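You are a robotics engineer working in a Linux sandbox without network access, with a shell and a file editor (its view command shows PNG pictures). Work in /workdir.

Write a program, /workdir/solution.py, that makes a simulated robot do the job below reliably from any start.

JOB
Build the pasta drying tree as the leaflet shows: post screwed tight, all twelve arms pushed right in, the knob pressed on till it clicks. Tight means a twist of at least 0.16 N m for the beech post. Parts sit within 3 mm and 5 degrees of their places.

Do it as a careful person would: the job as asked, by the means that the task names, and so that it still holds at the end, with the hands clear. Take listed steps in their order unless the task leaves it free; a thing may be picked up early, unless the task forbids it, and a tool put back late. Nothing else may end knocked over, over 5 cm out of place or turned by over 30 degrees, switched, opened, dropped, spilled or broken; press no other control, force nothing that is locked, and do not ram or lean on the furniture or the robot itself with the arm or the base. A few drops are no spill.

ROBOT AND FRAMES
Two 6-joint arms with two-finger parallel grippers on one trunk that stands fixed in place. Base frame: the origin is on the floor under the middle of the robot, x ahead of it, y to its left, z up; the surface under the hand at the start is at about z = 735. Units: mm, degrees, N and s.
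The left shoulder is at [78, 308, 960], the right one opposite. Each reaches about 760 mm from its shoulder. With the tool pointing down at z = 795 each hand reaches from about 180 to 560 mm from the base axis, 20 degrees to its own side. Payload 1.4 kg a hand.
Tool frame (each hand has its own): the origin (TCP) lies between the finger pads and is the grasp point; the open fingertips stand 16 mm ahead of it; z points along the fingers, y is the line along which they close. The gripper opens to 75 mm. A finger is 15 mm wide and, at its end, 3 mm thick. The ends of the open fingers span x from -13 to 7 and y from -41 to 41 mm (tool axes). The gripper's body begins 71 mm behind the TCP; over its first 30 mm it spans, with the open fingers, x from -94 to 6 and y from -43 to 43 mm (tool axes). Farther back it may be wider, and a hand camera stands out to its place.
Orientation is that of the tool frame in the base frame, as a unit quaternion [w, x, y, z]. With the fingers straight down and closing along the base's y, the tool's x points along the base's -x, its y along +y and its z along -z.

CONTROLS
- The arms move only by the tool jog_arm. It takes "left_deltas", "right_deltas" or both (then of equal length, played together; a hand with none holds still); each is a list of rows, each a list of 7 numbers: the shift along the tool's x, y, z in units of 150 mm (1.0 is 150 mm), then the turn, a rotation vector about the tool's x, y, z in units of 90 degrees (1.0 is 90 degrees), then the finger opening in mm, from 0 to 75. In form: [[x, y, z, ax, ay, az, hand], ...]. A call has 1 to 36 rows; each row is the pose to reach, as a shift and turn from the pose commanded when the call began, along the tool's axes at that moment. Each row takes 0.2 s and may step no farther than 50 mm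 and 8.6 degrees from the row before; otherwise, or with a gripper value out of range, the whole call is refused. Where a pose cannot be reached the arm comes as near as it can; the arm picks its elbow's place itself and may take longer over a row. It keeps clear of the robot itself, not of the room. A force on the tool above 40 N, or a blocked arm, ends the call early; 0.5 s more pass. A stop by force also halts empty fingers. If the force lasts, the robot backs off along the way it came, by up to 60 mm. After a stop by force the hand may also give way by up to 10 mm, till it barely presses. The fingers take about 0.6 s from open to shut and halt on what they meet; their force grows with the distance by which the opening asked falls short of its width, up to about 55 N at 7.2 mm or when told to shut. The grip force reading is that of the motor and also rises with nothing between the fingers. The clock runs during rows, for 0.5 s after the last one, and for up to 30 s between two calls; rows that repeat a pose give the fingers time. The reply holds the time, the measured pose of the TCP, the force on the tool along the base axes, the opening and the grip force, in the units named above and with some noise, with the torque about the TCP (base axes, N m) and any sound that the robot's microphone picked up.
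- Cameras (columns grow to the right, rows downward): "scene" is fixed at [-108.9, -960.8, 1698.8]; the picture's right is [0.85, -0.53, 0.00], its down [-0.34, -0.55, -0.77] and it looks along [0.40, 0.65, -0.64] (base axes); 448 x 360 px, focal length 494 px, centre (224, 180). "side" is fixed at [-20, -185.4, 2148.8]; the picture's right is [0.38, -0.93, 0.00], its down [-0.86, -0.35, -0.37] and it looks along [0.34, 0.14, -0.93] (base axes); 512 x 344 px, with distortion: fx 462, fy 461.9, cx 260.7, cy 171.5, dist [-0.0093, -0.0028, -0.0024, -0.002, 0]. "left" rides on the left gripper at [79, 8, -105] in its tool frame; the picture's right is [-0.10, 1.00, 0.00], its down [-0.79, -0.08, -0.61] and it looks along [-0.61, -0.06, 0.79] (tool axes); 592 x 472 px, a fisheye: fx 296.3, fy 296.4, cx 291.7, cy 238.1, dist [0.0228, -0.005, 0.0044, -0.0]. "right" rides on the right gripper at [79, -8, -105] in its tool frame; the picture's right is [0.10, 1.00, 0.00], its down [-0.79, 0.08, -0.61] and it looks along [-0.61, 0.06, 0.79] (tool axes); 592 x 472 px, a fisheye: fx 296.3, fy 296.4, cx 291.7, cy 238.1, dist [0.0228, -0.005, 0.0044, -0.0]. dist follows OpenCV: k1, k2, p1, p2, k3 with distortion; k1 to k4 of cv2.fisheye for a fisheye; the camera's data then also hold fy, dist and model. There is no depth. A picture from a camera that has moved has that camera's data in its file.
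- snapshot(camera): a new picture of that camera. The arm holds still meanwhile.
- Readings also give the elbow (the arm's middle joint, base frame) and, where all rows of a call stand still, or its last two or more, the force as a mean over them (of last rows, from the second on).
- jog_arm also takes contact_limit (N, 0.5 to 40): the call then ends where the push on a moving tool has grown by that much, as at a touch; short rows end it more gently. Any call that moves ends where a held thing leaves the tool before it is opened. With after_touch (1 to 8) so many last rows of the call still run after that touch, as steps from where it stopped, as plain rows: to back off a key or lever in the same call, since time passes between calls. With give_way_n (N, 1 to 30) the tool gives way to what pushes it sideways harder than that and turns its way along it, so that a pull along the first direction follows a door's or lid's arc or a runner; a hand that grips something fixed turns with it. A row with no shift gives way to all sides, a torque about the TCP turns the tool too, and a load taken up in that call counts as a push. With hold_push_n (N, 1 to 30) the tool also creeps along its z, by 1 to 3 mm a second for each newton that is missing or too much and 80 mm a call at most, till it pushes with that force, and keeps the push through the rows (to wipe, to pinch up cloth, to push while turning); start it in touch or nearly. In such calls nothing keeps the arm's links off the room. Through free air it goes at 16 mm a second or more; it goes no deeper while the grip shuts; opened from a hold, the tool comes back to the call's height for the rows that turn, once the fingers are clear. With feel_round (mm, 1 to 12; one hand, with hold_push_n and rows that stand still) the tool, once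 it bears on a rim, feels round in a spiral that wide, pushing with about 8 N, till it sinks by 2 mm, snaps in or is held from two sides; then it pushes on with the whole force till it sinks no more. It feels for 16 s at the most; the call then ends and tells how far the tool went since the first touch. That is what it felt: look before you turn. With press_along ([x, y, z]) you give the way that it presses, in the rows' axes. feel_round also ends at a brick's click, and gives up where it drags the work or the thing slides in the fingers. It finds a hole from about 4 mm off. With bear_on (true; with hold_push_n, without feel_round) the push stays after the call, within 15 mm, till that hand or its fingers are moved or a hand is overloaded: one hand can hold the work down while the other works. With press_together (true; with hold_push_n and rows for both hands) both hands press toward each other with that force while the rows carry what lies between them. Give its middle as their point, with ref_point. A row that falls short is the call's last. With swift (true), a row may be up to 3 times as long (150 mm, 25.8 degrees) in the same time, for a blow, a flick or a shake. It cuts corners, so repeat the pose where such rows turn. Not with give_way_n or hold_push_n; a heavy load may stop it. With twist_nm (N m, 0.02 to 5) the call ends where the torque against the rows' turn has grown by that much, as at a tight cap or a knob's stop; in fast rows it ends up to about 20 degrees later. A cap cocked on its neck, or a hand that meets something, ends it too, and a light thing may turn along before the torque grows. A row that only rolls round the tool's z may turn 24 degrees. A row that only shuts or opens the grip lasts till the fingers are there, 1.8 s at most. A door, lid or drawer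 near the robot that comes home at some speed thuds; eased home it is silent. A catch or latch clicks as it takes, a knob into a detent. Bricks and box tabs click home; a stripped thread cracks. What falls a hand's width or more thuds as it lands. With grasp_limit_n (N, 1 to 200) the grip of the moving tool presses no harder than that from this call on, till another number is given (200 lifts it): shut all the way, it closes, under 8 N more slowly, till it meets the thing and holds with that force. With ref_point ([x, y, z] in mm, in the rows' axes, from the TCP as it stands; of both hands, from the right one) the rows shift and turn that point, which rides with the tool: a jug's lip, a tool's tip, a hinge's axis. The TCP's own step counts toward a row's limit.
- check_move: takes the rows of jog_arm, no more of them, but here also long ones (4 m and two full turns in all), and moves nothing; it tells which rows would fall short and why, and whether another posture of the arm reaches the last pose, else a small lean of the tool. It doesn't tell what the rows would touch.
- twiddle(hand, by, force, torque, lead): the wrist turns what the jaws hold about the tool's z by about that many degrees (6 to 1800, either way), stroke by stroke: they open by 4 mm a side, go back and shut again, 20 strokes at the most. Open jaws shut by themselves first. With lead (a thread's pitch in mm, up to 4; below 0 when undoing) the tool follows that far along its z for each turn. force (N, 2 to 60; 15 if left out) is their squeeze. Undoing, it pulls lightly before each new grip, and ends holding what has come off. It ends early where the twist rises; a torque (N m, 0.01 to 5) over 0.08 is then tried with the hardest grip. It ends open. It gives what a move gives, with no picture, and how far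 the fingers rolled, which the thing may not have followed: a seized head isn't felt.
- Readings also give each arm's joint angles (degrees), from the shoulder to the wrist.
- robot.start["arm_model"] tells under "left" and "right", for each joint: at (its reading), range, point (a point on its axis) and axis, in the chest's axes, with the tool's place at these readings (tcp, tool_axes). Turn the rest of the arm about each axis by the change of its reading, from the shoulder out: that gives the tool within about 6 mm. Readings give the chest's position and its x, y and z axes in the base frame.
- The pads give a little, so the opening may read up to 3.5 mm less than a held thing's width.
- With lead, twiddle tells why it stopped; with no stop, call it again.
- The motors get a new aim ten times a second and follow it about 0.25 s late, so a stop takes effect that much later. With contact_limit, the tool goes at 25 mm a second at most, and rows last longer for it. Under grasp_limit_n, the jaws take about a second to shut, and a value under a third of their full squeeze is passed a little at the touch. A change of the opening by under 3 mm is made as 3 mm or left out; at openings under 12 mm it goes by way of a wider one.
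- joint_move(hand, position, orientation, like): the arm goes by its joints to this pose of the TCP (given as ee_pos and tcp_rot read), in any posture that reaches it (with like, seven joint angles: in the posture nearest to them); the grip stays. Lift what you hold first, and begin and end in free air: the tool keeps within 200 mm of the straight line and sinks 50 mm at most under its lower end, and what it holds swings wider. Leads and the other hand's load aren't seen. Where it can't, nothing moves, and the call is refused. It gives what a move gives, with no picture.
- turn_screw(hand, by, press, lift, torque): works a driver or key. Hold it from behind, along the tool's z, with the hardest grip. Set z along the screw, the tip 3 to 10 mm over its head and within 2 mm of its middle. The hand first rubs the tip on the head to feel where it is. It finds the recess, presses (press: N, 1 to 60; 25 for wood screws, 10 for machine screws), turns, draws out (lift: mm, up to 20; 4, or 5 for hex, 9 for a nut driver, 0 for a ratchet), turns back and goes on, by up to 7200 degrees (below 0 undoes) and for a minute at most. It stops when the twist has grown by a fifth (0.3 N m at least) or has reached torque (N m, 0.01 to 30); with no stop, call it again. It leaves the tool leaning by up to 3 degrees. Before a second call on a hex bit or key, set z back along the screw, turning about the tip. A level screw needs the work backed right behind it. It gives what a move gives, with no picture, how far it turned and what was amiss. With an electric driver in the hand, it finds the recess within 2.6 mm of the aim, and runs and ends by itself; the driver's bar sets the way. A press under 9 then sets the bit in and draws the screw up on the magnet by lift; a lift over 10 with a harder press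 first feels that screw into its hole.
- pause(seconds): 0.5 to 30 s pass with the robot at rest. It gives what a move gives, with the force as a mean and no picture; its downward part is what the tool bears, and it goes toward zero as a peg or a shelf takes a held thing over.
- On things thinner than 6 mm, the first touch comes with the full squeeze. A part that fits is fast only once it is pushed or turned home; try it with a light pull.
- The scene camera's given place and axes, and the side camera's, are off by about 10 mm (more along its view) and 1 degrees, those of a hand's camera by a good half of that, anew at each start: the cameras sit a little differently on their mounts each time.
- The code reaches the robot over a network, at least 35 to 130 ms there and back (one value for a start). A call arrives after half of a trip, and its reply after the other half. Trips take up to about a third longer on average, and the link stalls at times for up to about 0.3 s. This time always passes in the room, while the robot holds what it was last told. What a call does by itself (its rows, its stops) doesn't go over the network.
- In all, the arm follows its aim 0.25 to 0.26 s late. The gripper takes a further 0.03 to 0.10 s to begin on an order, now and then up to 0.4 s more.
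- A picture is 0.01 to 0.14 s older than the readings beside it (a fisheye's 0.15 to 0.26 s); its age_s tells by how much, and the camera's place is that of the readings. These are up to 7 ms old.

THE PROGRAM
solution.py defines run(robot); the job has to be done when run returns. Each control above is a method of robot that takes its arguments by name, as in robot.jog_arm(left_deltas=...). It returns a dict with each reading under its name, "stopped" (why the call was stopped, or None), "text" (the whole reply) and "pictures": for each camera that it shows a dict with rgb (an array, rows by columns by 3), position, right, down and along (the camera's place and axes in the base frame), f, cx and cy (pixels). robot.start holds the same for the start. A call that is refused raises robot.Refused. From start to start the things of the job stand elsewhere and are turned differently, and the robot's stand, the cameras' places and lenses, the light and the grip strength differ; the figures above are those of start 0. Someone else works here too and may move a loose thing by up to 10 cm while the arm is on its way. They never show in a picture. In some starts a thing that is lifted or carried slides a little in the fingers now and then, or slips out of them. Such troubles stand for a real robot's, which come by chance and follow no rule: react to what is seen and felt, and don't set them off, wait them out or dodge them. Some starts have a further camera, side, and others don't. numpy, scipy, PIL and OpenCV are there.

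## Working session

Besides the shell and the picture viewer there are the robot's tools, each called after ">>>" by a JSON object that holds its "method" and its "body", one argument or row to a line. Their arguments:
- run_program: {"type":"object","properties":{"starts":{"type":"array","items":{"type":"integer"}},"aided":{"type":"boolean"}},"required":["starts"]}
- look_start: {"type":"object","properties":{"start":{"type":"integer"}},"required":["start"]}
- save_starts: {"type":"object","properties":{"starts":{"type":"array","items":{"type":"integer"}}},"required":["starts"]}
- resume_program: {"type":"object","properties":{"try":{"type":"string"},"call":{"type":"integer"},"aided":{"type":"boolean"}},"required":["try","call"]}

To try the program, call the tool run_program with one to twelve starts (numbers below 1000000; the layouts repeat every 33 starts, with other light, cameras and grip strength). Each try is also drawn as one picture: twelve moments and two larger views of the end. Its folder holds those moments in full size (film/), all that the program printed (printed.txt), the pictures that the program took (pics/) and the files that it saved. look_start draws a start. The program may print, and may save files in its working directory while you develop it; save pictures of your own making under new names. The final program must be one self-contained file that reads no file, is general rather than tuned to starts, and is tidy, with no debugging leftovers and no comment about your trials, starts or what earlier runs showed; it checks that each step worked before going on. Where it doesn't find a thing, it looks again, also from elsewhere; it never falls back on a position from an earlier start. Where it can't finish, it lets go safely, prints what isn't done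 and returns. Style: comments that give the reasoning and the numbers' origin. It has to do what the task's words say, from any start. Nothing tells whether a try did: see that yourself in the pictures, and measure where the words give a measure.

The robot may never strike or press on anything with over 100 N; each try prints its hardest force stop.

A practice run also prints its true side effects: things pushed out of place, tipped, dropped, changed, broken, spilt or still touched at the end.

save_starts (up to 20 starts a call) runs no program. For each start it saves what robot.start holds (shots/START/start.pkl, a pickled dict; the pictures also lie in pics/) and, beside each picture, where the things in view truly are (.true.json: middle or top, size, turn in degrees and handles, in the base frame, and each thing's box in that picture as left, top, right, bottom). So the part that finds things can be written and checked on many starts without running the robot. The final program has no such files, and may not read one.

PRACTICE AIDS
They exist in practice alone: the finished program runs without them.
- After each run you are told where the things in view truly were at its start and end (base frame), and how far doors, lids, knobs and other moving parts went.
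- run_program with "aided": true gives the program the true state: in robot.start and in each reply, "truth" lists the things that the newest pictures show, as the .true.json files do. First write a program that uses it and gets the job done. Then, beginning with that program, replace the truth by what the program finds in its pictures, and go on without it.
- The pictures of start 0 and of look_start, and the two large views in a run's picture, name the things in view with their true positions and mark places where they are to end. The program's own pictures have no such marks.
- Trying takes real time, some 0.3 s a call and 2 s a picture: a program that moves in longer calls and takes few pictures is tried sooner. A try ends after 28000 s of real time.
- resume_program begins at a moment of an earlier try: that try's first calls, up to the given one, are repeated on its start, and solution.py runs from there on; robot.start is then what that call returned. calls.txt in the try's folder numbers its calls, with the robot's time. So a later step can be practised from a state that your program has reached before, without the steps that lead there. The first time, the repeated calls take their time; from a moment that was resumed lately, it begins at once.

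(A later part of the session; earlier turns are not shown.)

```bash
cd /workdir && W=170 ./lg.sh 015_start11 208 244 "see . (rack|knob)|CHECK" | grep -vE "see . dowel n=.*m=[0-3] " | grep -v "^\[20[89]\] see" | cut -c1-200 | head -64; grep -E "^\[(216|217|219|220|227|228|230|231|243)\] TRUTH" runs/015_start11/dbg.txt | cut -c1-330
```

```text
[208] play l rows=2 t=415.1 at [421.3 414.1 751.6] lag [-0.6 -0.3 -0.8 -0.3 0.2 -0.1] F [0.3 0.2 2.1] w 10.6 {'grasp_limit_n': 200} 
[208] play r rows=2 t=415.1 at [479.4 -86. 754.] lag [-0.3 -2.9 -4. -0.8 0.3 0.3] F [-3.7 -1.3 3.5] w 10.6 {'grasp_limit_n': 200} 
[209] play l rows=4 t=416.5 at [419.6 413.9 793.8] lag [1.3 -0.1 2. -0.2 -0.1 0.] F [0.6 -1.3 -1.9] w 10.6 
[209] play r rows=4 t=416.5 at [478.1 -86.6 792.7] lag [1.3 -2.1 2.4 -0.5 -0.2 0.2] F [0.3 0.5 -2.] w 10.6 
[210] TRUTH marbl[381,43,752,23,0] dowel[434,102,856,-132,2] dowel[420,447,782,-90,0] dowel[399,120,881,77,5] dowel[328,-16,856,48,23] dowel[425,-210,760,-12,62] dowel[48
[210] see l dowel n=66 share=0.48 m=6 res=0.22 [0.8 0.05 -0.21 0.4 -0. -0.39 -0.04]
[210] see l dowel n=76 share=0.51 m=14 res=0.31 [0.84 -1.95 -13.01 -5.05 -0.05 -0.42 0.02]
[210] see l dowel n=76 share=0.51 m=7 res=0.31 [0.79 -1.83 -13.41 -5.16 -0.05 -0.39 0.02]
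[211] see r dowel n=57 share=0.89 m=4 res=0.18 [-0.23 -0.99 0.92 0.14 0.04 -0.27 -0.01]
[211] route short by -0.32 [1. 30.52]
[212] play l rows=13 t=421.2 at [329.3 218.4 926.5] lag [4.8 -0.2 -1.5 -0.1 0.2 -0.8] F [1.9 -0.1 0.6] w 10.6 
[212] play r rows=13 t=421.2 at [426.8 -211.4 932.7] lag [0.2 -1. 1.7 0.4 -0.2 0.4] F [4.1 0. 0.1] w 10.6 
[213] play l rows=7 t=423.2 at [317.9 209. 915.2] lag [3.8 0.7 -0.8 -0.3 -0.1 -0.5] F [1.2 0.3 -0.5] w 10.6 
[213] play r rows=7 t=423.2 at [435.7 -129.5 914.6] lag [0.9 2.5 0.4 0.4 -0.4 0.4] F [2.6 0.3 -0.3] w 10.6 
[214] TRUTH marbl[381,43,752,23,0] dowel[434,102,856,-132,2] dowel[332,177,904,109,14] dowel[399,120,881,77,5] dowel[328,-16,856,48,23] dowel[425,-210,760,-12,62] dowel[4
[214] see l tree n=122 share=0.98 m=3 res=0.26 [-1.03 -1.59 0.55 -0.04 0.08 -0.6 -0.05]
[214] see l dowel n=63 share=0.64 m=4 res=0.19 [5.18 -0.22 -16.98 5.19 1.8 1.58 0.]
[214] tip left [19.69 3.78 45.15]
[215] see r tree n=92 share=0.91 m=5 res=0.16 [-1.31 1.62 -0.23 0.06 -0.08 0.46 -0.03]
[215] tip right [3.91 -0.16 47.92]
[216] play l rows=5 t=425.2 at [332.7 184.8 923.2] lag [2.5 -1.9 -0.7 -0.2 -0.1 -0.1] F [-0.9 0.4 -0.9] w 10.6 
[216] play r rows=5 t=425.2 at [425.2 -95.3 917.9] lag [-0. 0.8 0.6 0.2 -0.4 -0.1] F [-1.3 -1.5 -0.8] w 10.6 
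[217] TRUTH marbl[381,43,752,23,0] dowel[434,102,856,-132,2] dowel[345,150,916,106,16] dowel[399,120,881,77,5] dowel[328,-16,856,48,23] dowel[425,-210,760,-12,62] dowel[4
[217] see l tree n=142 share=0.93 m=2 res=0.24 [-0.3 -0.12 0.47 0.06 0.04 -0.12 -0.04]
[217] see l dowel n=64 share=0.47 m=4 res=0.14 [0.91 -1. -0.16 -0.17 -0.05 0.01 -0.11]
[217] tip left [0.52 -1.56 14.38]
[218] TRUTH marbl[381,43,752,23,0] dowel[434,102,856,-132,2] dowel[345,150,916,106,16] dowel[399,120,881,77,5] dowel[328,-16,856,48,23] dowel[425,-210,760,-12,62] dowel[4
[218] see r tree n=98 share=0.97 m=2 res=0.19 [-0.66 0.24 0. -0.08 -0.07 0.21 -0.05]
[218] tip right [-0.05 0.31 11.05]
[219] play l rows=4 t=427.1 at [334.6 172. 922.4] lag [1.7 0.4 0.2 0.1 -0.4 0.2] F [-1.5 1.2 -0.7] w 10.6 
[219] play r rows=4 t=427.1 at [421.7 -88.9 916.8] lag [0.5 0.6 2. -0.1 -0.4 -0.4] F [4.5 1.6 0.6] w 10.6 
[220] play l rows=2 t=428.1 at [335.2 173.3 924.7] lag [-0.9 1.7 -0.8 0.3 -0.2 0.3] F [1.8 -0.3 0.2] w 10.6 
[221] play l rows=2 t=429.1 at [332.5 175.3 924.1] lag [-0.8 1.1 -1.2 0.4 0.1 0.1] F [1.5 -1.5 0.3] w 10.6 
[222] play l rows=5 t=430.8 at [335. 168.6 926.5] lag [2.1 -4.2 1.3 -0.9 -0.7 -0.5] F [-0.3 -0.1 -0.9] w 10.6 
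[222] play r rows=5 t=430.8 at [421.1 -85.9 917.2] lag [-2.3 8.6 2.1 2.1 0.3 0.6] F [-2.1 -3. -0.7] w 10.6 
[223] play l rows=22 t=435.8 at [336.3 166.2 924.8] lag [4. -8.8 5.7 -1.8 -1.7 -1.3] F [-0.1 3.3 -1.8] w 10.6 
[223] play r rows=22 t=435.8 at [420.1 -84. 915.1] lag [-4.9 18.2 7.1 5.1 1.3 2.1] F [1.6 -7.8 -2.3] w 10.6 
[224] play l rows=3 t=437.1 at [336.6 163.3 919.4] lag [3. -9.6 4.4 -2. -0.9 -1.] F [-3.1 4.8 -1.3] w 10.6 
[224] play r rows=3 t=437.1 at [419.3 -83.5 915.5] lag [-3.7 15.8 2.3 3.8 1.1 1.3] F [2.9 -5.9 0.6] w 10.6 
[224] depths [7.15 0.75]
[225] play l rows=5 t=438.7 at [329.2 185.3 924.3] lag [-0.1 -0.2 -0.5 -0.1 0.2 -0.2] F [2.5 -0.4 0.5] w 10.6 
[225] play r rows=5 t=438.7 at [425.5 -97.9 916.4] lag [0.6 -1.2 1.3 -0. 0.3 0.3] F [2. 1.6 -1.3] w 10.6 
[226] play l rows=4 t=440.2 at [321.8 214.4 921.] lag [-2.2 -0.9 -0.3 0.1 0.1 -0.4] F [1.4 0.4 -0.2] w 10.6 
[226] play r rows=4 t=440.2 at [434.2 -127.5 915.7] lag [1.4 -0. -1. 0.1 0. 0.4] F [-2.3 0.1 -1.4] w 10.6 
[227] TRUTH marbl[381,43,752,23,0] dowel[434,103,856,-132,2] dowel[333,180,920,104,24] dowel[399,120,881,76,4] dowel[328,-16,856,48,23] dowel[425,-210,760,-12,62] dowel[4
[227] see l tree n=144 share=0.80 m=1 res=0.22 [0.38 0.51 -0.05 0.18 0.02 -0.09 -0.06]
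[227] tip left [9.62 -1.02 49.08]
[228] see r tree n=99 share=0.85 m=2 res=0.19 [-0.87 0.61 -0.22 -0.13 -0.04 0.63 -0.01]
[228] see r dowel n=60 share=0.68 m=49 res=0.42 [-0.66 -1.06 1.12 1.37 0.31 0.64 0.33]
[228] tip right [-3.52 -1.79 44.24]
[229] play l rows=5 t=442.1 at [325.8 178.6 927.8] lag [1.6 -0.8 0.8 0. -0.4 0.4] F [-2.3 1.1 -0.9] w 10.6 
[229] play r rows=5 t=442.1 at [425.6 -97.5 919.7] lag [1.5 1.4 -1.1 -0.4 -0.3 -0.1] F [-2.1 -0.8 -1.2] w 10.6 
[230] TRUTH marbl[381,43,752,23,0] dowel[434,103,856,-132,2] dowel[337,145,927,103,24] dowel[399,120,881,76,4] dowel[328,-16,856,48,23] dowel[425,-210,760,-12,62] dowel[4
[230] see l tree n=142 share=0.87 m=2 res=0.31 [-0.71 -0.97 0.1 0.04 0.06 -0.25 0.]
[230] see l dowel n=44 share=0.17 m=12 res=0.23 [0.48 -3. 2.69 15.51 5.21 3.88 -0.]
[230] tip left [0.68 5.03 14.03]
[231] see r tree n=95 share=0.93 m=0 res=0.18 [-0.24 0.26 -0.2 -0.05 -0.02 0.02 -0.]
[231] see r dowel n=54 share=0.87 m=6 res=0.16 [-0.11 -0.58 2.26 1.43 -0.45 0.14 0.05]
[231] tip right [-3.98 -0.49 12.74]
[232] play l rows=4 t=443.9 at [332.9 170.4 928.8] lag [1.5 -0.4 1.2 -0.1 -0.7 0.3] F [-2. 0.6 -0.3] w 10.6 
[232] play r rows=4 t=443.9 at [424.5 -88. 919.1] lag [-0.3 0.3 -0.8 -0.2 0.2 -0.4] F [-3.4 -2.8 -0.7] w 10.6 
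[233] play l rows=2 t=445.0 at [332.5 170.4 929.7] lag [0.6 0.5 1. 0.1 -0.3 0.1] F [1.9 0.6 0.5] w 10.6 
[233] play r rows=2 t=445.0 at [424. -88. 919.] lag [-1.3 0.1 -0.9 0. 0.4 -0.3] F [-0.4 -0.8 0.8] w 10.6 
[234] play l rows=5 t=446.6 at [335.3 162.6 933.] lag [0.8 -1.5 0.6 -0.4 -0.1 -0.3] F [-0.6 0.1 -1.] w 10.6 
[217] TRUTH marbl[381,43,752,23,0] dowel[434,102,856,-132,2] dowel[345,150,916,106,16] dowel[399,120,881,77,5] dowel[328,-16,856,48,23] dowel[425,-210,760,-12,62] dowel[416,-57,905,-70,32] dowel[364,-34,881,77,73] dowel[514,-125,741,106,135] beech[381,43,884,49,0] red t[438,301,757,-90,0]
[227] TRUTH marbl[381,43,752,23,0] dowel[434,103,856,-132,2] dowel[333,180,920,104,24] dowel[399,120,881,76,4] dowel[328,-16,856,48,23] dowel[425,-210,760,-12,62] dowel[426,-90,905,-70,31] dowel[365,-34,881,78,71] dowel[514,-125,741,106,135] beech[381,43,884,49,0] red t[438,301,757,-90,0]
[230] TRUTH marbl[381,43,752,23,0] dowel[434,103,856,-132,2] dowel[337,145,927,103,24] dowel[399,120,881,76,4] dowel[328,-16,856,48,23] dowel[425,-210,760,-12,62] dowel[417,-59,908,-70,32] dowel[365,-34,881,78,71] dowel[514,-125,741,106,135] beech[381,43,884,49,0] red t[438,301,757,-90,0]
[243] TRUTH marbl[388,54,752,-7,0] dowel[464,80,856,-161,2] dowel[369,87,765,64,45] dowel[442,112,880,47,2] dowel[312,30,856,17,23] dowel[425,-210,760,-12,62] dowel[370,-24,905,-103,31] dowel[336,-6,880,49,68] dowel[514,-125,741,106,135] beech[388,54,884,18,0] red t[438,301,757,-90,0]
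```

```bash
cd /workdir && echo "== 3"; grep -E "veins|holes|facing|hole slide|twist|MISHAP|viewpoint|see . tree" runs/015_start3/dbg.txt | tail -n +24 | head -42 | cut -c1-150; echo "== 9 foot"; W=200 ./lg.sh 015_start9 30 62 "see |CHECK" | grep -vE "play l|TRUTH" | head -30
```

```text
== 3
[89] twist [ 0.13 -0.28  0.07]
[91]   see r tree n=120 share=0.82 m=4 res=0.36 [-2.41  0.02 -0.19 -0.06 -0.04 -0.02  0.21]
[91] veins -2.0 0.91 0.11 0.87
[92] twist [-0.13 -0.19  0.06]
[94]   see r tree n=115 share=0.78 m=2 res=0.25 [-1.54  0.31  0.13 -0.03 -0.05 -0.01  0.15]
[94] veins -2.0 0.92 0.1 0.94
[95] twist [-0.19  0.05  0.31]
[97]   see r tree n=120 share=0.89 m=4 res=0.40 [-1.5   0.6  -0.16 -0.08 -0.01  0.    0.22]
[97] veins -2.0 0.88 0.1 0.99
[98] twist [-0.66  0.22  0.45]
[100]   see r tree n=121 share=0.84 m=8 res=0.34 [-1.75  8.12  0.07 -0.03 -0.03 -0.12  0.13]
[100] veins -8.0 0.16 0.75 0.52
[101] twist [-0.64  0.11  0.33]
[103]   see r tree n=121 share=0.90 m=7 res=0.34 [-1.16  6.9  -0.02 -0.06 -0.01 -0.    0.15]
[103] veins 8.0 0.19 0.68 0.53
[104] twist [-0.54  0.13  0.29]
[106]   see r tree n=121 share=0.87 m=7 res=0.34 [-0.85  6.92  0.05 -0.07 -0.03  0.17  0.13]
[106] veins 4.0 0.25 0.48 0.42
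[107] twist [-0.62  0.    0.23]
[109]   see r tree n=124 share=0.86 m=9 res=0.28 [-0.4   8.35  0.14 -0.03 -0.02 -0.02  0.13]
[109] veins -40.0 0.26 0.47 0.73
[110] twist [-0.52  0.06  0.31]
[112]   see r tree n=122 share=0.86 m=6 res=0.24 [-0.19  6.8   0.12 -0.05  0.02 -0.03  0.13]
[112] veins 0.0 0.25 0.4 1.0
[113] twist [-0.55  0.11  0.33]
[115]   see r tree n=123 share=0.84 m=6 res=0.29 [-0.61  6.45 -0.04 -0.03 -0.06 -0.    0.12]
[115] veins -36.0 0.29 0.45 0.39
[115] holes 0.84 [0.84]
[115] hole slide 0.0
[115]   see r tree n=145 share=0.80 m=10 res=0.35 [-0.23  1.85 -0.62 -0.04  0.02 -6.69  0.23]
[115] facing -42.35 122.65 0.35
[116] twist [-0.53  0.13  0.31]
[118]   see r tree n=124 share=0.88 m=6 res=0.33 [-0.3   6.54  0.29 -0.01 -0.   -0.02  0.16]
[118] veins -52.0 0.18 0.62 0.73
[118] holes 0.0 [0.]
[118] hole slide 0.0
[118] MISHAP Traceback (most recent call last):
    raise Mishap("the post's holes were not found")
<run_path>.Mishap: the post's holes were not found
[133]   see l tree n=211 share=0.78 m=7 res=0.20 [ 0.15  1.44 -2.31  0.18 -0.18 -0.25  0.19]
[133]   see r tree n=205 share=0.89 m=77 res=0.21 [-0.79 -0.89 -0.84 -0.03  0.06 26.28  0.06]
[133]   see l tree n=221 share=0.83 m=3 res=0.18 [-0.2   1.35 -0.46 -0.09 -0.01  0.07  0.14]
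== 9 foot
[34] play r rows=13 t=53.4 at [607. -27.6 823.2] lag [-0. 1.5 -1. -0. -0.3 0.6] F [-4.1 -2.4 1.1] w 26.5 
[36] play r rows=7 t=55.5 at [628.1 6.8 781.7] lag [-2.9 0.5 -5.6 -0.1 0.5 -0.3] F [-6.3 -4.6 3.6] w 26.5 
[37] play r rows=3 t=56.6 at [627.4 7.2 780.2] lag [-5.1 0.6 -9.7 -0.5 1.1 -0.2] F [-1.2 -2. 10.] w 26.4 
[38] play r rows=2 t=57.8 at [621.5 5.9 776.5] lag [0.7 1.8 -6. -0.4 -0.6 0.4] F [-1.1 -2.2 11.3] w 9.0 {'grasp_limit_n': 200} 
[39] play r rows=36 t=60.8 at [590.7 1. 777.3] lag [-0.4 0.8 0.2 0. -0. 0.] F [-0.2 0. -0.2] w 0.0 stopped in row 11 (right hand): the held thing left the tool; the commanded pose is now the measured 
[39] MISHAP self.mount_post()
[40] play r rows=9 t=63.4 at [567.1 -32.1 818.3] lag [3.2 -0.9 4. -0.1 -0.8 0.3] F [3.8 1.7 -1.2] w 18.0 
[42] play r rows=13 t=70.1 at [258.7 -437.3 1044.2] lag [-4. 1.9 -3.9 0.2 0.1 -1.] F [2.7 -1.7 1.5] w 18.0 
[43] play r rows=6 t=71.9 at [282. -319.7 1053.9] lag [-2.3 1.5 -2.1 0.1 0.1 -0.1] F [2.1 -0.1 0.8] w 75.0 
[46] play r rows=9 t=74.4 at [434.2 -239. 1044.3] lag [1.2 0.8 -0.8 0.1 -0.4 -0.2] F [-2.9 -0.6 -1.4] w 75.0 
[49] play r rows=10 t=77.3 at [344.7 -138.4 1041.2] lag [-1.8 1.1 0.1 0.3 -0.3 0.5] F [2.2 0.3 1.8] w 75.0 
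[52] play r rows=10 t=80.0 at [409.2 -358. 1042.2] lag [-1. 0.4 -1. 0.2 0.3 0.3] F [-1.2 -0.3 0.7] w 75.0 
[54] foot 0.97 [612. 9. 0.]
[54] spot [390. -50. 735.] 22.86 217.04 8.36
[56] play r rows=9 t=87.2 at [606.1 -33.5 823.7] lag [-0.2 1.3 -2.1 0.2 -0. 0.6] F [-1.9 -1.3 1.] w 26.2 
[58] play r rows=6 t=89.2 at [616.8 2.9 781.1] lag [-1.8 1.5 -5.9 -0.3 0.2 -0.3] F [-5.7 -3.5 4.4] w 26.2 
[59] play r rows=3 t=90.3 at [617.4 4.3 779.6] lag [-4.4 1.5 -10.4 -0.7 0.5 0.] F [-5.2 -6.2 8.8] w 26.2 
[60] play r rows=2 t=91.5 at [613.1 3. 776.] lag [-0.1 2.8 -6.8 0. -0.6 0.2] F [-7.4 -6. 9.9] w 8.8 {'grasp_limit_n': 200} 
[61] play r rows=36 t=94.5 at [587.9 -0.7 776.3] lag [-0.4 0.8 0.2 0. -0. 0.] F [-0.1 0.2 0.9] w 0.0 stopped in row 11 (right hand): the held thing left the tool; the commanded pose is now the measure
[61] MISHAP self.mount_post()
[62] play r rows=8 t=96.9 at [574.6 -38.1 818.2] lag [2.3 -0.4 3.4 0.1 -1.1 0.2] F [-0.9 0.3 -0.2] w 18.0 
```

```bash
cd /workdir && python3 - <<'E'
import re,glob
for d in sorted(glob.glob('runs/015_*')+glob.glob('runs/013_*')):
    out=[];foot=post=None;tw=None
    for l in open(d+'/dbg.txt'):
        m=re.search(r'TRUTH.*marbl\[(\S+?),(\S+?),\S+?,(\S+?),',l)
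        if m: foot=tuple(map(int,m.groups()))
        m=re.search(r'TRUTH.*beech\[\S+?,\S+?,(\S+?),(\S+?),',l)
        if m: post=tuple(map(int,m.groups()))
        m=re.search(r'twist \[(.*)\]',l)
        if m: tw=float(m[1].split()[2]); f0=foot; p0=post
        m=re.search(r'veins (\S+) (\S+) (\S+) (\S+)',l)
        if m: out.append(f"{tw:.2f}/{(foot[2]-f0[2]+180)%360-180}/{float(m[1]):.0f}({m[2][1:]})")
    print(d[5:],' '.join(out))
E
grep -E "holes|hole slide|see . tree|foot [0-9]" runs/015_start3/dbg.txt | grep -E "^\[(133|149|150)\]" | head -24 | cut -c1-130
```

```text
013_start0 0.03/-5/-4(.9) -0.01/-7/-8(.85) 0.06/-5/-4(.91) -0.01/-4/-4(.89) 0.04/-5/-4(.88) 0.01/-4/-4(.9) 0.06/-8/-8(.85) 0.07/-5/-6(.88) -0.05/-8/-6(.84) 0.29/-46/-44(.42)
013_start11 0.05/0/0(.98) 0.06/0/0(.98) 0.02/-1/0(.98) 0.05/0/0(.97) 0.03/0/0(.95) 0.09/0/0(.97) 0.02/0/0(.97) 0.04/-1/-2(.95) 0.42/-5/-4(.93) 0.16/-33/-32(.67) 0.31/-41/-38(.68) 0.29/-29/-28(.77) 0.21/-28/-28(.74) 0.47/-12/-12(.84) 0.51/-7/-6(.89)
013_start14 0.04/0/0(.91) 0.05/0/0(.95) 0.04/0/0(.95) 0.07/0/0(.95) 0.05/0/0(.96) 0.07/-1/0(.91) 0.06/0/0(.93) 0.05/-3/-2(.83) 0.40/-6/-4(.73) 0.32/-57/-40(.32) 0.29/-5/-4(.73) 0.58/-6/-4(.71) 0.43/-6/-4(.69)
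013_start3 0.05/-12/-10(.86) 0.05/-12/-12(.86) 0.18/-14/-14(.85) 0.03/-17/-16(.84) 0.13/-22/-20(.78)
013_start6 
013_start9 0.00/7/4(.78) 0.04/4/2(.82) 0.04/4/2(.8) 0.05/4/2(.87) 0.05/3/2(.89) 0.03/3/2(.88) 0.07/2/2(.88) 0.08/2/2(.88) 0.25/1/0(.84) 0.31/-25/-16(.34) 0.16/-50/-36(.22) 0.06/-49/2(.19) 0.60/-21/-14(.37) 0.57/-14/-8(.49) 0.61/-10/-6(.58) 0.62/-7/-4(.68) 0.34/-2/0(.89)
015_start0 0.05/-1/-2(.95) 0.08/-3/-2(.92) 0.04/-4/-2(.91) -0.02/-2/-2(.93) 0.03/-3/-2(.93) 0.00/0/0(.97) 0.08/-1/0(.94) 0.04/-1/0(.92) 0.21/-6/-6(.89) 0.32/-50/-48(.5) 0.54/-55/-52(.48) 0.25/-45/-42(.55) 0.24/-48/-44(.55) 0.28/-42/-40(.62) 0.48/-7/-6(.91)
015_start11 0.01/-1/0(.97) 0.00/0/0(.98) 0.06/0/0(.98) 0.07/0/0(.97) 0.06/0/0(.98) 0.06/0/0(.98) 0.05/0/0(.98) 0.01/0/0(.96) 0.53/-3/-4(.93) 0.21/-41/-38(.63) 0.22/-46/-44(.61) 0.25/-40/-38(.67) 0.41/-51/-50(.66)
015_start14 0.06/0/0(.82) 0.06/0/0(.93) 0.06/0/0(.93) 0.03/0/0(.97) 0.05/0/0(.97) 0.06/0/0(.93) 0.08/0/0(.93) 0.06/-3/-2(.79) 0.35/-3/-2(.73) 0.25/-50/-38(.2) 0.32/-59/-40(.2) 0.14/-46/0(.24) 0.30/-50/6(.25) 0.37/-58/0(.47)
015_start3 0.01/0/0(.95) 0.08/0/0(.99) 0.01/0/0(.99) 0.02/0/0(.99) -0.01/0/0(.99) 0.10/0/0(.97) 0.07/-3/-2(.91) 0.06/-2/-2(.92) 0.31/-1/-2(.88) 0.45/-63/-8(.16) 0.33/-52/8(.19) 0.29/-50/4(.25) 0.23/-55/-40(.26) 0.31/-57/0(.25) 0.33/-46/-36(.29) 0.31/-68/-52(.18)
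015_start6 0.03/-2/-2(.94) 0.07/1/0(.94) 0.02/1/0(.96) 0.02/-1/0(.99) 0.10/1/0(.97) 0.03/0/0(.97) 0.02/0/0(.97) 0.00/0/0(.97) 0.54/-8/-6(.86) 0.14/-54/-52(.56) 0.26/-51/-48(.51) 0.25/-29/-28(.61)
015_start9 -0.02/-10/-10(.85) 0.06/1/2(.92) 0.05/1/0(.95) 0.02/0/0(.97) 0.08/2/2(.94) 0.06/-1/0(.95) 0.06/0/0(.98) 0.06/0/0(.96) 0.34/-7/-6(.88) 0.34/-63/-60(.43) 0.39/-72/-66(.45)
[133] foot 1.05 [414.  30.   0.]
[133]   see l tree n=211 share=0.78 m=7 res=0.20 [ 0.15  1.44 -2.31  0.18 -0.18 -0.25  0.19]
[133]   see r tree n=205 share=0.89 m=77 res=0.21 [-0.79 -0.89 -0.84 -0.03  0.06 26.28  0.06]
[133]   see l tree n=221 share=0.83 m=3 res=0.18 [-0.2   1.35 -0.46 -0.09 -0.01  0.07  0.14]
[133]   see r tree n=157 share=0.85 m=1 res=0.16 [ 0.74 -1.01 -0.3  -0.05 -0.02  0.61  0.13]
[133]   see l tree n=124 share=0.89 m=96 res=0.23 [-1.41  1.02 -0.9   0.02 -0.15 27.59  0.1 ]
[133]   see r tree n=97 share=0.91 m=66 res=0.25 [-1.27  0.83 -1.21  0.06  0.32 23.13 -0.02]
[133] holes 9.26 [9.26]
[133] hole slide 0.0
[133]   see l tree n=212 share=0.90 m=2 res=0.17 [-0.1   1.18 -0.77  0.14 -0.07 -2.28  0.1 ]
[133]   see r tree n=205 share=0.89 m=2 res=0.17 [-0.59 -1.36 -1.26 -0.14 -0.04 -0.27  0.1 ]
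[133]   see l tree n=222 share=0.92 m=1 res=0.20 [-0.33  0.61  0.34 -0.08  0.03  0.03  0.04]
[133]   see r tree n=163 share=0.95 m=2 res=0.18 [ 0.8  -0.92 -0.4   0.04 -0.07  0.06  0.05]
[133]   see l tree n=126 share=0.91 m=2 res=0.17 [-0.99  0.57 -0.91  0.05 -0.02  0.1   0.07]
[133]   see r tree n=91 share=0.94 m=3 res=0.20 [-1.49  0.66 -0.99  0.05  0.06 -0.07  0.07]
```

```bash
cd /workdir && ls runs/015_start14/ck* runs/015_start11/ck* | xargs -n1 basename | tr '\n' ' '; grep -E "plan |MISHAP|stray|level done" runs/015_start14/dbg.txt | tail -12 | cut -c1-200; cat fakebot.py | head -50; W=170 ./lg.sh 015_start0 36 58 "see . (rack|knob|dowel)|CHECK|play" | cut -c1-190 | head -40
```

```text
ck_101_fit_level0.bin ck_118_lined0.bin ck_129_fit_level1.bin ck_12_erect_post0.bin ck_159_fit_level1.bin ck_178_lined1.bin ck_189_fit_level2.bin ck_221_lined2.bin ck_233_lined2.bin ck_244_fit_level3.bin ck_268_fit_level3.bin ck_282_fit_level3.bin ck_296_fit_level3.bin ck_57_screw_post0.bin ck_12_erect_post0.bin ck_133_fit_level0.bin ck_169_lined0.bin ck_178_lined0.bin ck_190_fit_level1.bin ck_218_lined1.bin ck_232_fit_level2.bin ck_262_lined2.bin ck_273_fit_level3.bin ck_303_lined3.bin ck_314_fit_level4.bin ck_343_lined4.bin ck_354_fit_level5.bin ck_369_fit_level5.bin ck_394_fit_level5.bin ck_408_fit_level5.bin ck_54_erect_post0.bin ck_86_screw_post0.bin [314] level done [399.59  36.99 759.59] 17.99
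[314] plan dowel 78.3 ('right', array([ 427.5 , -295.05,  740.5 ]), array([ 0., -0., -1.]), array([ 0.,  0., -1.]))
[354] level done [396.02  35.77 759.5 ] 17.59
[354] plan dowel -inf None
[354] MISHAP 
[369] plan dowel 52.43 ('left', array([270. , 375. , 740.5]), array([-0.,  0., -1.]), array([ 0.,  0., -1.]))
[381] plan dowel -inf None
[381] MISHAP 
[394] plan dowel -inf None
[394] MISHAP 
[408] plan dowel -inf None
[408] MISHAP 
"""plans on recorded survey pictures with a perfect arm, to catch plain errors"""
from replay import *
import pickle
class Plain:
    class Refused(Exception): pass
    def __init__(s,g,d):
        s.g=g; s.start=json.loads(open(d+'/calls.jsonl').readline())['r']; s.start['pictures']={}; s.F=sorted(glob.glob(d+'/pics/*.png'))[4:12]; s.t=0; s.T={}; s.w={'left':75,'right':75}
        for h in s.w: w=s.start[h+'_tcp_rot']; s.T[h]=g['frame'](g['Rotation'].from_quat(w[1:]+w[:1]).as_matrix(),s.start[h+'_ee_pos'])
    def snapshot(s,camera):
        if not s.F: raise Done('no more pictures')
        f=s.F.pop(0); p=json.load(open(f[:-4]+'.json')); p['rgb']=np.array(Image.open(f).convert('RGB')); return dict(pictures={camera:p})
    def jog_arm(s,**kw):
        g=s.g; r=dict(stopped=None)
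        for h in s.w:
            if h+'_deltas' in kw:
                x=np.array(kw[h+'_deltas'][-1]); s.T[h]=s.T[h]@g['frame'](g['rot'](x[3:6]*90),x[:3]*150); s.w[h]=x[6]; n=len(kw[h+'_deltas'])
            q=g['Rotation'].from_matrix(s.T[h][:3,:3]).as_quat(); r.update({h+'_ee_pos':s.T[h][:3,3].tolist(),h+'_tcp_rot':[q[3],*q[:3]],h+'_gripper_width':s.w[h],h+'_force':[0,0,0],h+'_wrist_torque':[0,0,0]})
        s.t+=.2*n+.5; r['time_s']=s.t; return r
if __name__=='__main__':
    g=load(None); os.makedirs('/tmp/rp',exist_ok=True); os.chdir('/tmp/rp')
    for s in sys.argv[1:]:
        try: g['run'](Plain(g,f'/workdir/runs/007_start{s}'))
        except Done as e: pass
        os.system(f"echo {s}; grep -v '  see' dbg.txt | grep -E 'plan|route|Error' | cut -c1-200; tail -1 dbg.txt | cut -c1-150")
[40] TRUTH marbl[398,-8,752,165,0] beech[396,396,922,-151,4] red t[316,239,757,90,0]
[40] see r foot n=67 share=1.00 m=0 res=0.10 [-1.29 -2.32 0.58 0.08 -0.04 -0. 0.01]
[43] TRUTH marbl[398,-8,752,165,0] beech[394,-9,913,-161,2] red t[316,239,757,90,0]
[43] see l post n=51 share=0.73 m=1 res=0.13 [0.75 0.41 0.43 0.16 0.98 -0.01 0.]
[43] see l foot n=54 share=0.94 m=26 res=0.20 [4.38 0.84 -0.6 0.02 -0.97 0.49 0.02]
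[43] viewpoint 105 55 0 12.27 [(8.895450757420353, 15)]
[45] TRUTH marbl[398,-8,752,165,0] beech[395,-9,913,-161,2] red t[316,239,757,90,0]
[45] see r foot n=87 share=0.86 m=1 res=0.26 [-0.23 0.4 1.04 0.04 0.1 -0.02 0.01]
[45] see r post n=46 share=0.72 m=13 res=0.27 [1.04 -0.4 -0.23 0.17 -1.15 -0.02 0.17]
[45] post off [7.99 -0.48 -4.83 -0.92 -2.17 0.02]
[46] viewpoint 60 70 0 33.46 [(8.895450757420353, 15), (104.86951912219426, 80)]
[48] TRUTH marbl[398,-8,752,165,0] beech[397,-7,908,-161,0] red t[316,239,757,90,0]
[48] see r foot n=77 share=0.90 m=8 res=0.17 [2.71 2.26 2.25 0.4 -0.13 -0.02 -0.09]
[48] see r post n=58 share=0.81 m=32 res=0.17 [0.86 1.17 -2.41 -0.29 -0.17 0.18 -0.07]
[48] post off [1.88 0.03 -7.35 -0.02 -0.5 0.]
[50] TRUTH marbl[398,-8,752,165,0] beech[399,-7,901,-161,0] red t[316,239,757,90,0]
[50] see r foot n=78 share=0.88 m=4 res=0.16 [0.99 0.05 0.33 0. -0.04 -0.06 -0.07]
[50] see r post n=56 share=0.81 m=10 res=0.24 [-0.04 -0.46 -6.72 1.19 -1.09 0.23 -0.11]
[50] post off [-1.16 0.19 6.52 -1.25 1.53 -0.01]
[52] TRUTH marbl[398,-8,752,165,0] beech[401,-3,906,-161,1] red t[316,239,757,90,0]
[52] see r foot n=76 share=0.89 m=0 res=0.20 [0.21 -0.02 0.01 -0.01 0.02 -0.02 -0.05]
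[52] see r post n=57 share=0.56 m=5 res=0.26 [0.7 0.84 -0.14 0.14 -0.06 0.33 -0.12]
[52] post off [-2.07 -3.34 1.66 -0.98 0.57 -0.01]
[54] TRUTH marbl[398,-8,752,165,0] beech[401,-3,908,-161,2] red t[316,239,757,90,0]
[54] see r foot n=78 share=0.91 m=0 res=0.19 [0.13 -0.02 0.09 -0. 0.02 -0.02 -0.04]
[54] see r post n=57 share=0.68 m=58 res=0.30 [0.12 0.39 2.94 -0.53 0.31 -0.32 -0.23]
[54] post off [0.94 -0.33 -0.87 0.16 -0.3 -0.]
[56] TRUTH marbl[398,-8,752,165,0] beech[402,-4,909,-161,2] red t[316,239,757,90,0]
[56] see r foot n=76 share=0.92 m=1 res=0.18 [0.28 0.13 0.1 0.02 -0.01 -0.01 -0.04]
[56] see r post n=65 share=0.77 m=13 res=0.18 [0.51 1.15 4.35 -1.66 1.11 0.01 -0.09]
[56] post off [-1.13 0.74 -5.93 2.06 -1.17 -0.02]
[57] MISHAP py", line 2167, in next_step
```

```bash
cd /workdir && wc -l src/*.py && cat src/p1_base.py
```

```text
    23 src/dev_head.py
    36 src/dev_tail.py
   205 src/p1_base.py
   668 src/p2_vision.py
   326 src/p3_motion.py
   190 src/p4_job.py
   471 src/p5_post.py
   302 src/p6_arms.py
  2221 total
"""Builds the pasta drying tree: post onto the foot, twelve arms level by level, then the knob.

The arms' readings are off by several degrees, so everything is measured with the hand cameras.
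One Kalman filter holds the errors of both arms and the poses of the parts; each picture updates
it through the outlines of the parts' known shapes. Moves are planned in true space and turned
into the readings that get there. Units: mm, degrees, N.
"""
from collections import namedtuple

import cv2
import numpy as np
from scipy.spatial.distance import cdist
from scipy.spatial.transform import Rotation

# Sizes of the kit, as the hand cameras measure them.
TABLE = 735.0                                   # height of the table top (task text)
FOOT_R, FOOT_RIM, FOOT_H = 75.0, 20.0, 24.0     # its top rises a little from the rim inwards
STUD_R, STUD_H = 4.0, 11.0
POST_R, POST_H, SPIGOT_R, SPIGOT_H = 22.0, 240.0, 5.0, 10.0
HOLE_Z = 100.0 + 24.0 * np.arange(6)            # six levels of two opposite holes ...
HOLE_TURN = 30.0                                # ... each turned this much from the one below
HOLE_DEPTH = 18.0
THREAD_PITCH = 3.0
DOWEL_R, DOWEL_L = 6.0, 150.0
RACK_PITCH, RACK_H = 38.0, 22.0                 # the arms lie half sunk in their racks
BALL_R, BALL_Z, COLLAR_R, COLLAR_H = 16.0, 29.0, 15.0, 12.0
BEVEL = 1.5                                     # all rims are chamfered

X, Y, Z = np.eye(3)
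RAD = np.pi / 180


class Mishap(Exception):
    """A step did not work; the message says how."""


# ---------------------------------------------------------------- geometry

def norm(v):
    return np.linalg.norm(v, axis=-1)


def unit(v):
    v = np.asarray(v, float)
    return v / (norm(v)[..., None] + 1e-12)


def dot(a, b):
    return (a * b).sum(-1)


def wrap(angle, period=360.0):
    return (angle + period / 2) % period - period / 2


def ramp(value, zero, one):
    return np.clip((value - zero) / (one - zero), 0, 1)


def heading(angle):
    """Level unit vector(s) at this azimuth."""
    a = np.asarray(angle) * RAD
    return np.stack([np.cos(a), np.sin(a), 0 * a], -1)


def azimuth(v):
    return np.arctan2(v[..., 1], v[..., 0]) / RAD


def between(a, b):
    return np.arccos(np.clip(dot(unit(a), unit(b)), -1, 1)) / RAD


def spin(axis, angle):
    """Rotation matrices about coordinate axis 0, 1 or 2."""
    a = np.asarray(angle, float) * RAD
    i, j = (axis + 1) % 3, (axis + 2) % 3
    R = np.zeros(a.shape + (3, 3))
    R[..., axis, axis] = 1
    R[..., i, i] = R[..., j, j] = np.cos(a)
    R[..., j, i], R[..., i, j] = np.sin(a), -np.sin(a)
    return R


def rot(vector):
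    return cv2.Rodrigues(np.asarray(vector, float) * RAD)[0]


def rotvec(R):
    return Rotation.from_matrix(R).as_rotvec() / RAD


def frame(R=np.eye(3), p=(0, 0, 0)):
    R, p = np.asarray(R, float), np.asarray(p, float)
    T = np.zeros(np.broadcast_shapes(R.shape[:-2], p.shape[:-1]) + (4, 4))
    T[..., :3, :3], T[..., :3, 3], T[..., 3, 3] = R, p, 1
    return T


def along(z, p=(0, 0, 0), x=Z):
    """Frame at p with this z axis, its x axis as near to x as can be."""
    z = unit(z)
    y = np.cross(z, x)
    y = unit(y if norm(y) > 1e-3 else np.cross(z, np.roll(x, 1)))
    return frame(np.column_stack([np.cross(y, z), y, z]), p)


def place(T):
    return T[..., :3, 3]


def inv(T):
    return np.linalg.inv(T)


def carry(T, points):
    return np.asarray(points) @ np.swapaxes(T[..., :3, :3], -1, -2) + (
        place(T) if T.ndim == 2 else place(T)[..., None, :])


def shifted(T, by):
    return frame(T[..., :3, :3], place(T) + by)


def nudged(T, twist):
    """T shifted by twist[:3] and turned about its own origin by twist[3:]."""
    return frame(rot(twist[3:6]) @ T[:3, :3], place(T) + twist[:3])


def swung(T, centre, vector):
    """T turned about a point."""
    return frame(rot(vector), centre) @ shifted(T, -np.asarray(centre))


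def gap(A, B):
    """The twist that nudges A to B."""
    return np.r_[place(B) - place(A), rotvec(B[:3, :3] @ A[:3, :3].T)]


def to_segment(points, a, b):
    t = np.clip((points - a) @ (b - a) / (dot(b - a, b - a) + 1e-9), 0, 1)
    return norm(points - a - t[..., None] * (b - a))


# ---------------------------------------------------------------- arm model

# Link sizes and joint ranges from robot.start["arm_model"]; the two arms are mirror images.
SHOULDER = np.array([60.0, 300.0, 960.0])       # on the first (upright) axis, level with the second
SHOULDER_OUT, UPPER_ARM, WRIST_LINK = 20.0, 264.0, 74.0
FOREARM = np.array([245.0, 0.0, 60.0])
WRIST = np.array([-44.0, 0.0, -166.3])          # where the last two axes cross, in the tool frame
LOWEST = np.array([-148.0, -88, 2, -88, 2, -118])
HIGHEST = np.array([173.0, 118, 175, 88, 178, 118])
TOOL_DOWN = np.diag([-1.0, 1, -1])


def chain(side, q):
    """Tool pose, a point on each joint axis and the axes; side is +1 (left) or -1 (right)."""
    q = np.asarray(q, float)
    yaw = spin(2, -side * q[..., 0])
    upper, fore, link = (yaw @ spin(1, a) for a in
                         (q[..., 1], q[..., 1] + q[..., 2] - 90, q[..., 1:4].sum(-1) - 180))
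    hand = link @ spin(0, side * (q[..., 4] - 90))
    R = hand @ spin(2, side * q[..., 5]) @ TOOL_DOWN
    base = SHOULDER * [1, side, 1] + 0 * yaw[..., 0]
    shoulder = base + SHOULDER_OUT * yaw[..., 0]
    elbow = shoulder + UPPER_ARM * upper[..., 2]
    knuckle = elbow + fore @ FOREARM
    wrist = knuckle - WRIST_LINK * link[..., 2]
    points = np.stack([base, shoulder, elbow, knuckle, wrist, wrist], -2)
    axes = np.stack([-side * yaw[..., 2]] + 3 * [yaw[..., 1]]
                    + [side * link[..., 0], side * hand[..., 2]], -2)
    return frame(R, wrist - R @ WRIST), points, axes


def joints_for(side, T):
    """Inverse of chain. Out of reach, the elbow angle comes out far beyond its range."""
    wrist = place(T) + T[..., :3, :3] @ WRIST - SHOULDER * [1, side, 1]
    yaw = azimuth(wrist)
    M = spin(2, -yaw) @ T[..., :3, :3] @ TOOL_DOWN
    pitch = np.arctan2(M[..., 0, 2], M[..., 2, 2])
    out = norm(wrist[..., :2]) - SHOULDER_OUT + WRIST_LINK * np.sin(pitch)
    up = wrist[..., 2] + WRIST_LINK * np.cos(pitch)
    fore = norm(FOREARM)
    cosine = (out ** 2 + up ** 2 - UPPER_ARM ** 2 - fore ** 2) / (2 * UPPER_ARM * fore)
    bend = np.arccos(np.clip(cosine, -1, 1))
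    lean = np.arctan2(out, up) - np.arctan2(fore * np.sin(bend), UPPER_ARM + fore * np.cos(bend))
    j2, j3 = lean / RAD, (bend + np.arctan2(FOREARM[2], FOREARM[0])) / RAD
    return np.stack([-side * yaw, j2, np.where(cosine > 1, -90, j3), wrap(pitch / RAD + 180 - j2 - j3),
                     90 - side * np.arcsin(np.clip(M[..., 1, 2], -1, 1)) / RAD,
                     side * np.arctan2(M[..., 1, 0], M[..., 1, 1]) / RAD], -1)


def leeway(q):
    """Degrees left to the nearest joint stop. The elbow is straight at 14, so it counts from 20."""
    return np.minimum(np.minimum(q - LOWEST, HIGHEST - q).min(-1), q[..., 2] - 20)


def weight_torques(tool, points, axes, load=0.0):
    """Gravity's torque (N m) at the joints, from rough link masses and a load in kg."""
    masses = [(1.3, points[1:3].mean(0), 2), (1.0, points[2:4].mean(0), 3),
              (0.45, 0.3 * points[3] + 0.7 * points[4], 4), (0.4, points[5], 5),
              (0.7, carry(tool, [-35, 0, -85]), 6), (load, place(tool), 5)]
    return sum(dot(axes, np.cross(at - points, -9.81e-3 * kg * Z)) * (np.arange(6) < carried_by)
               for kg, at, carried_by in masses)
```

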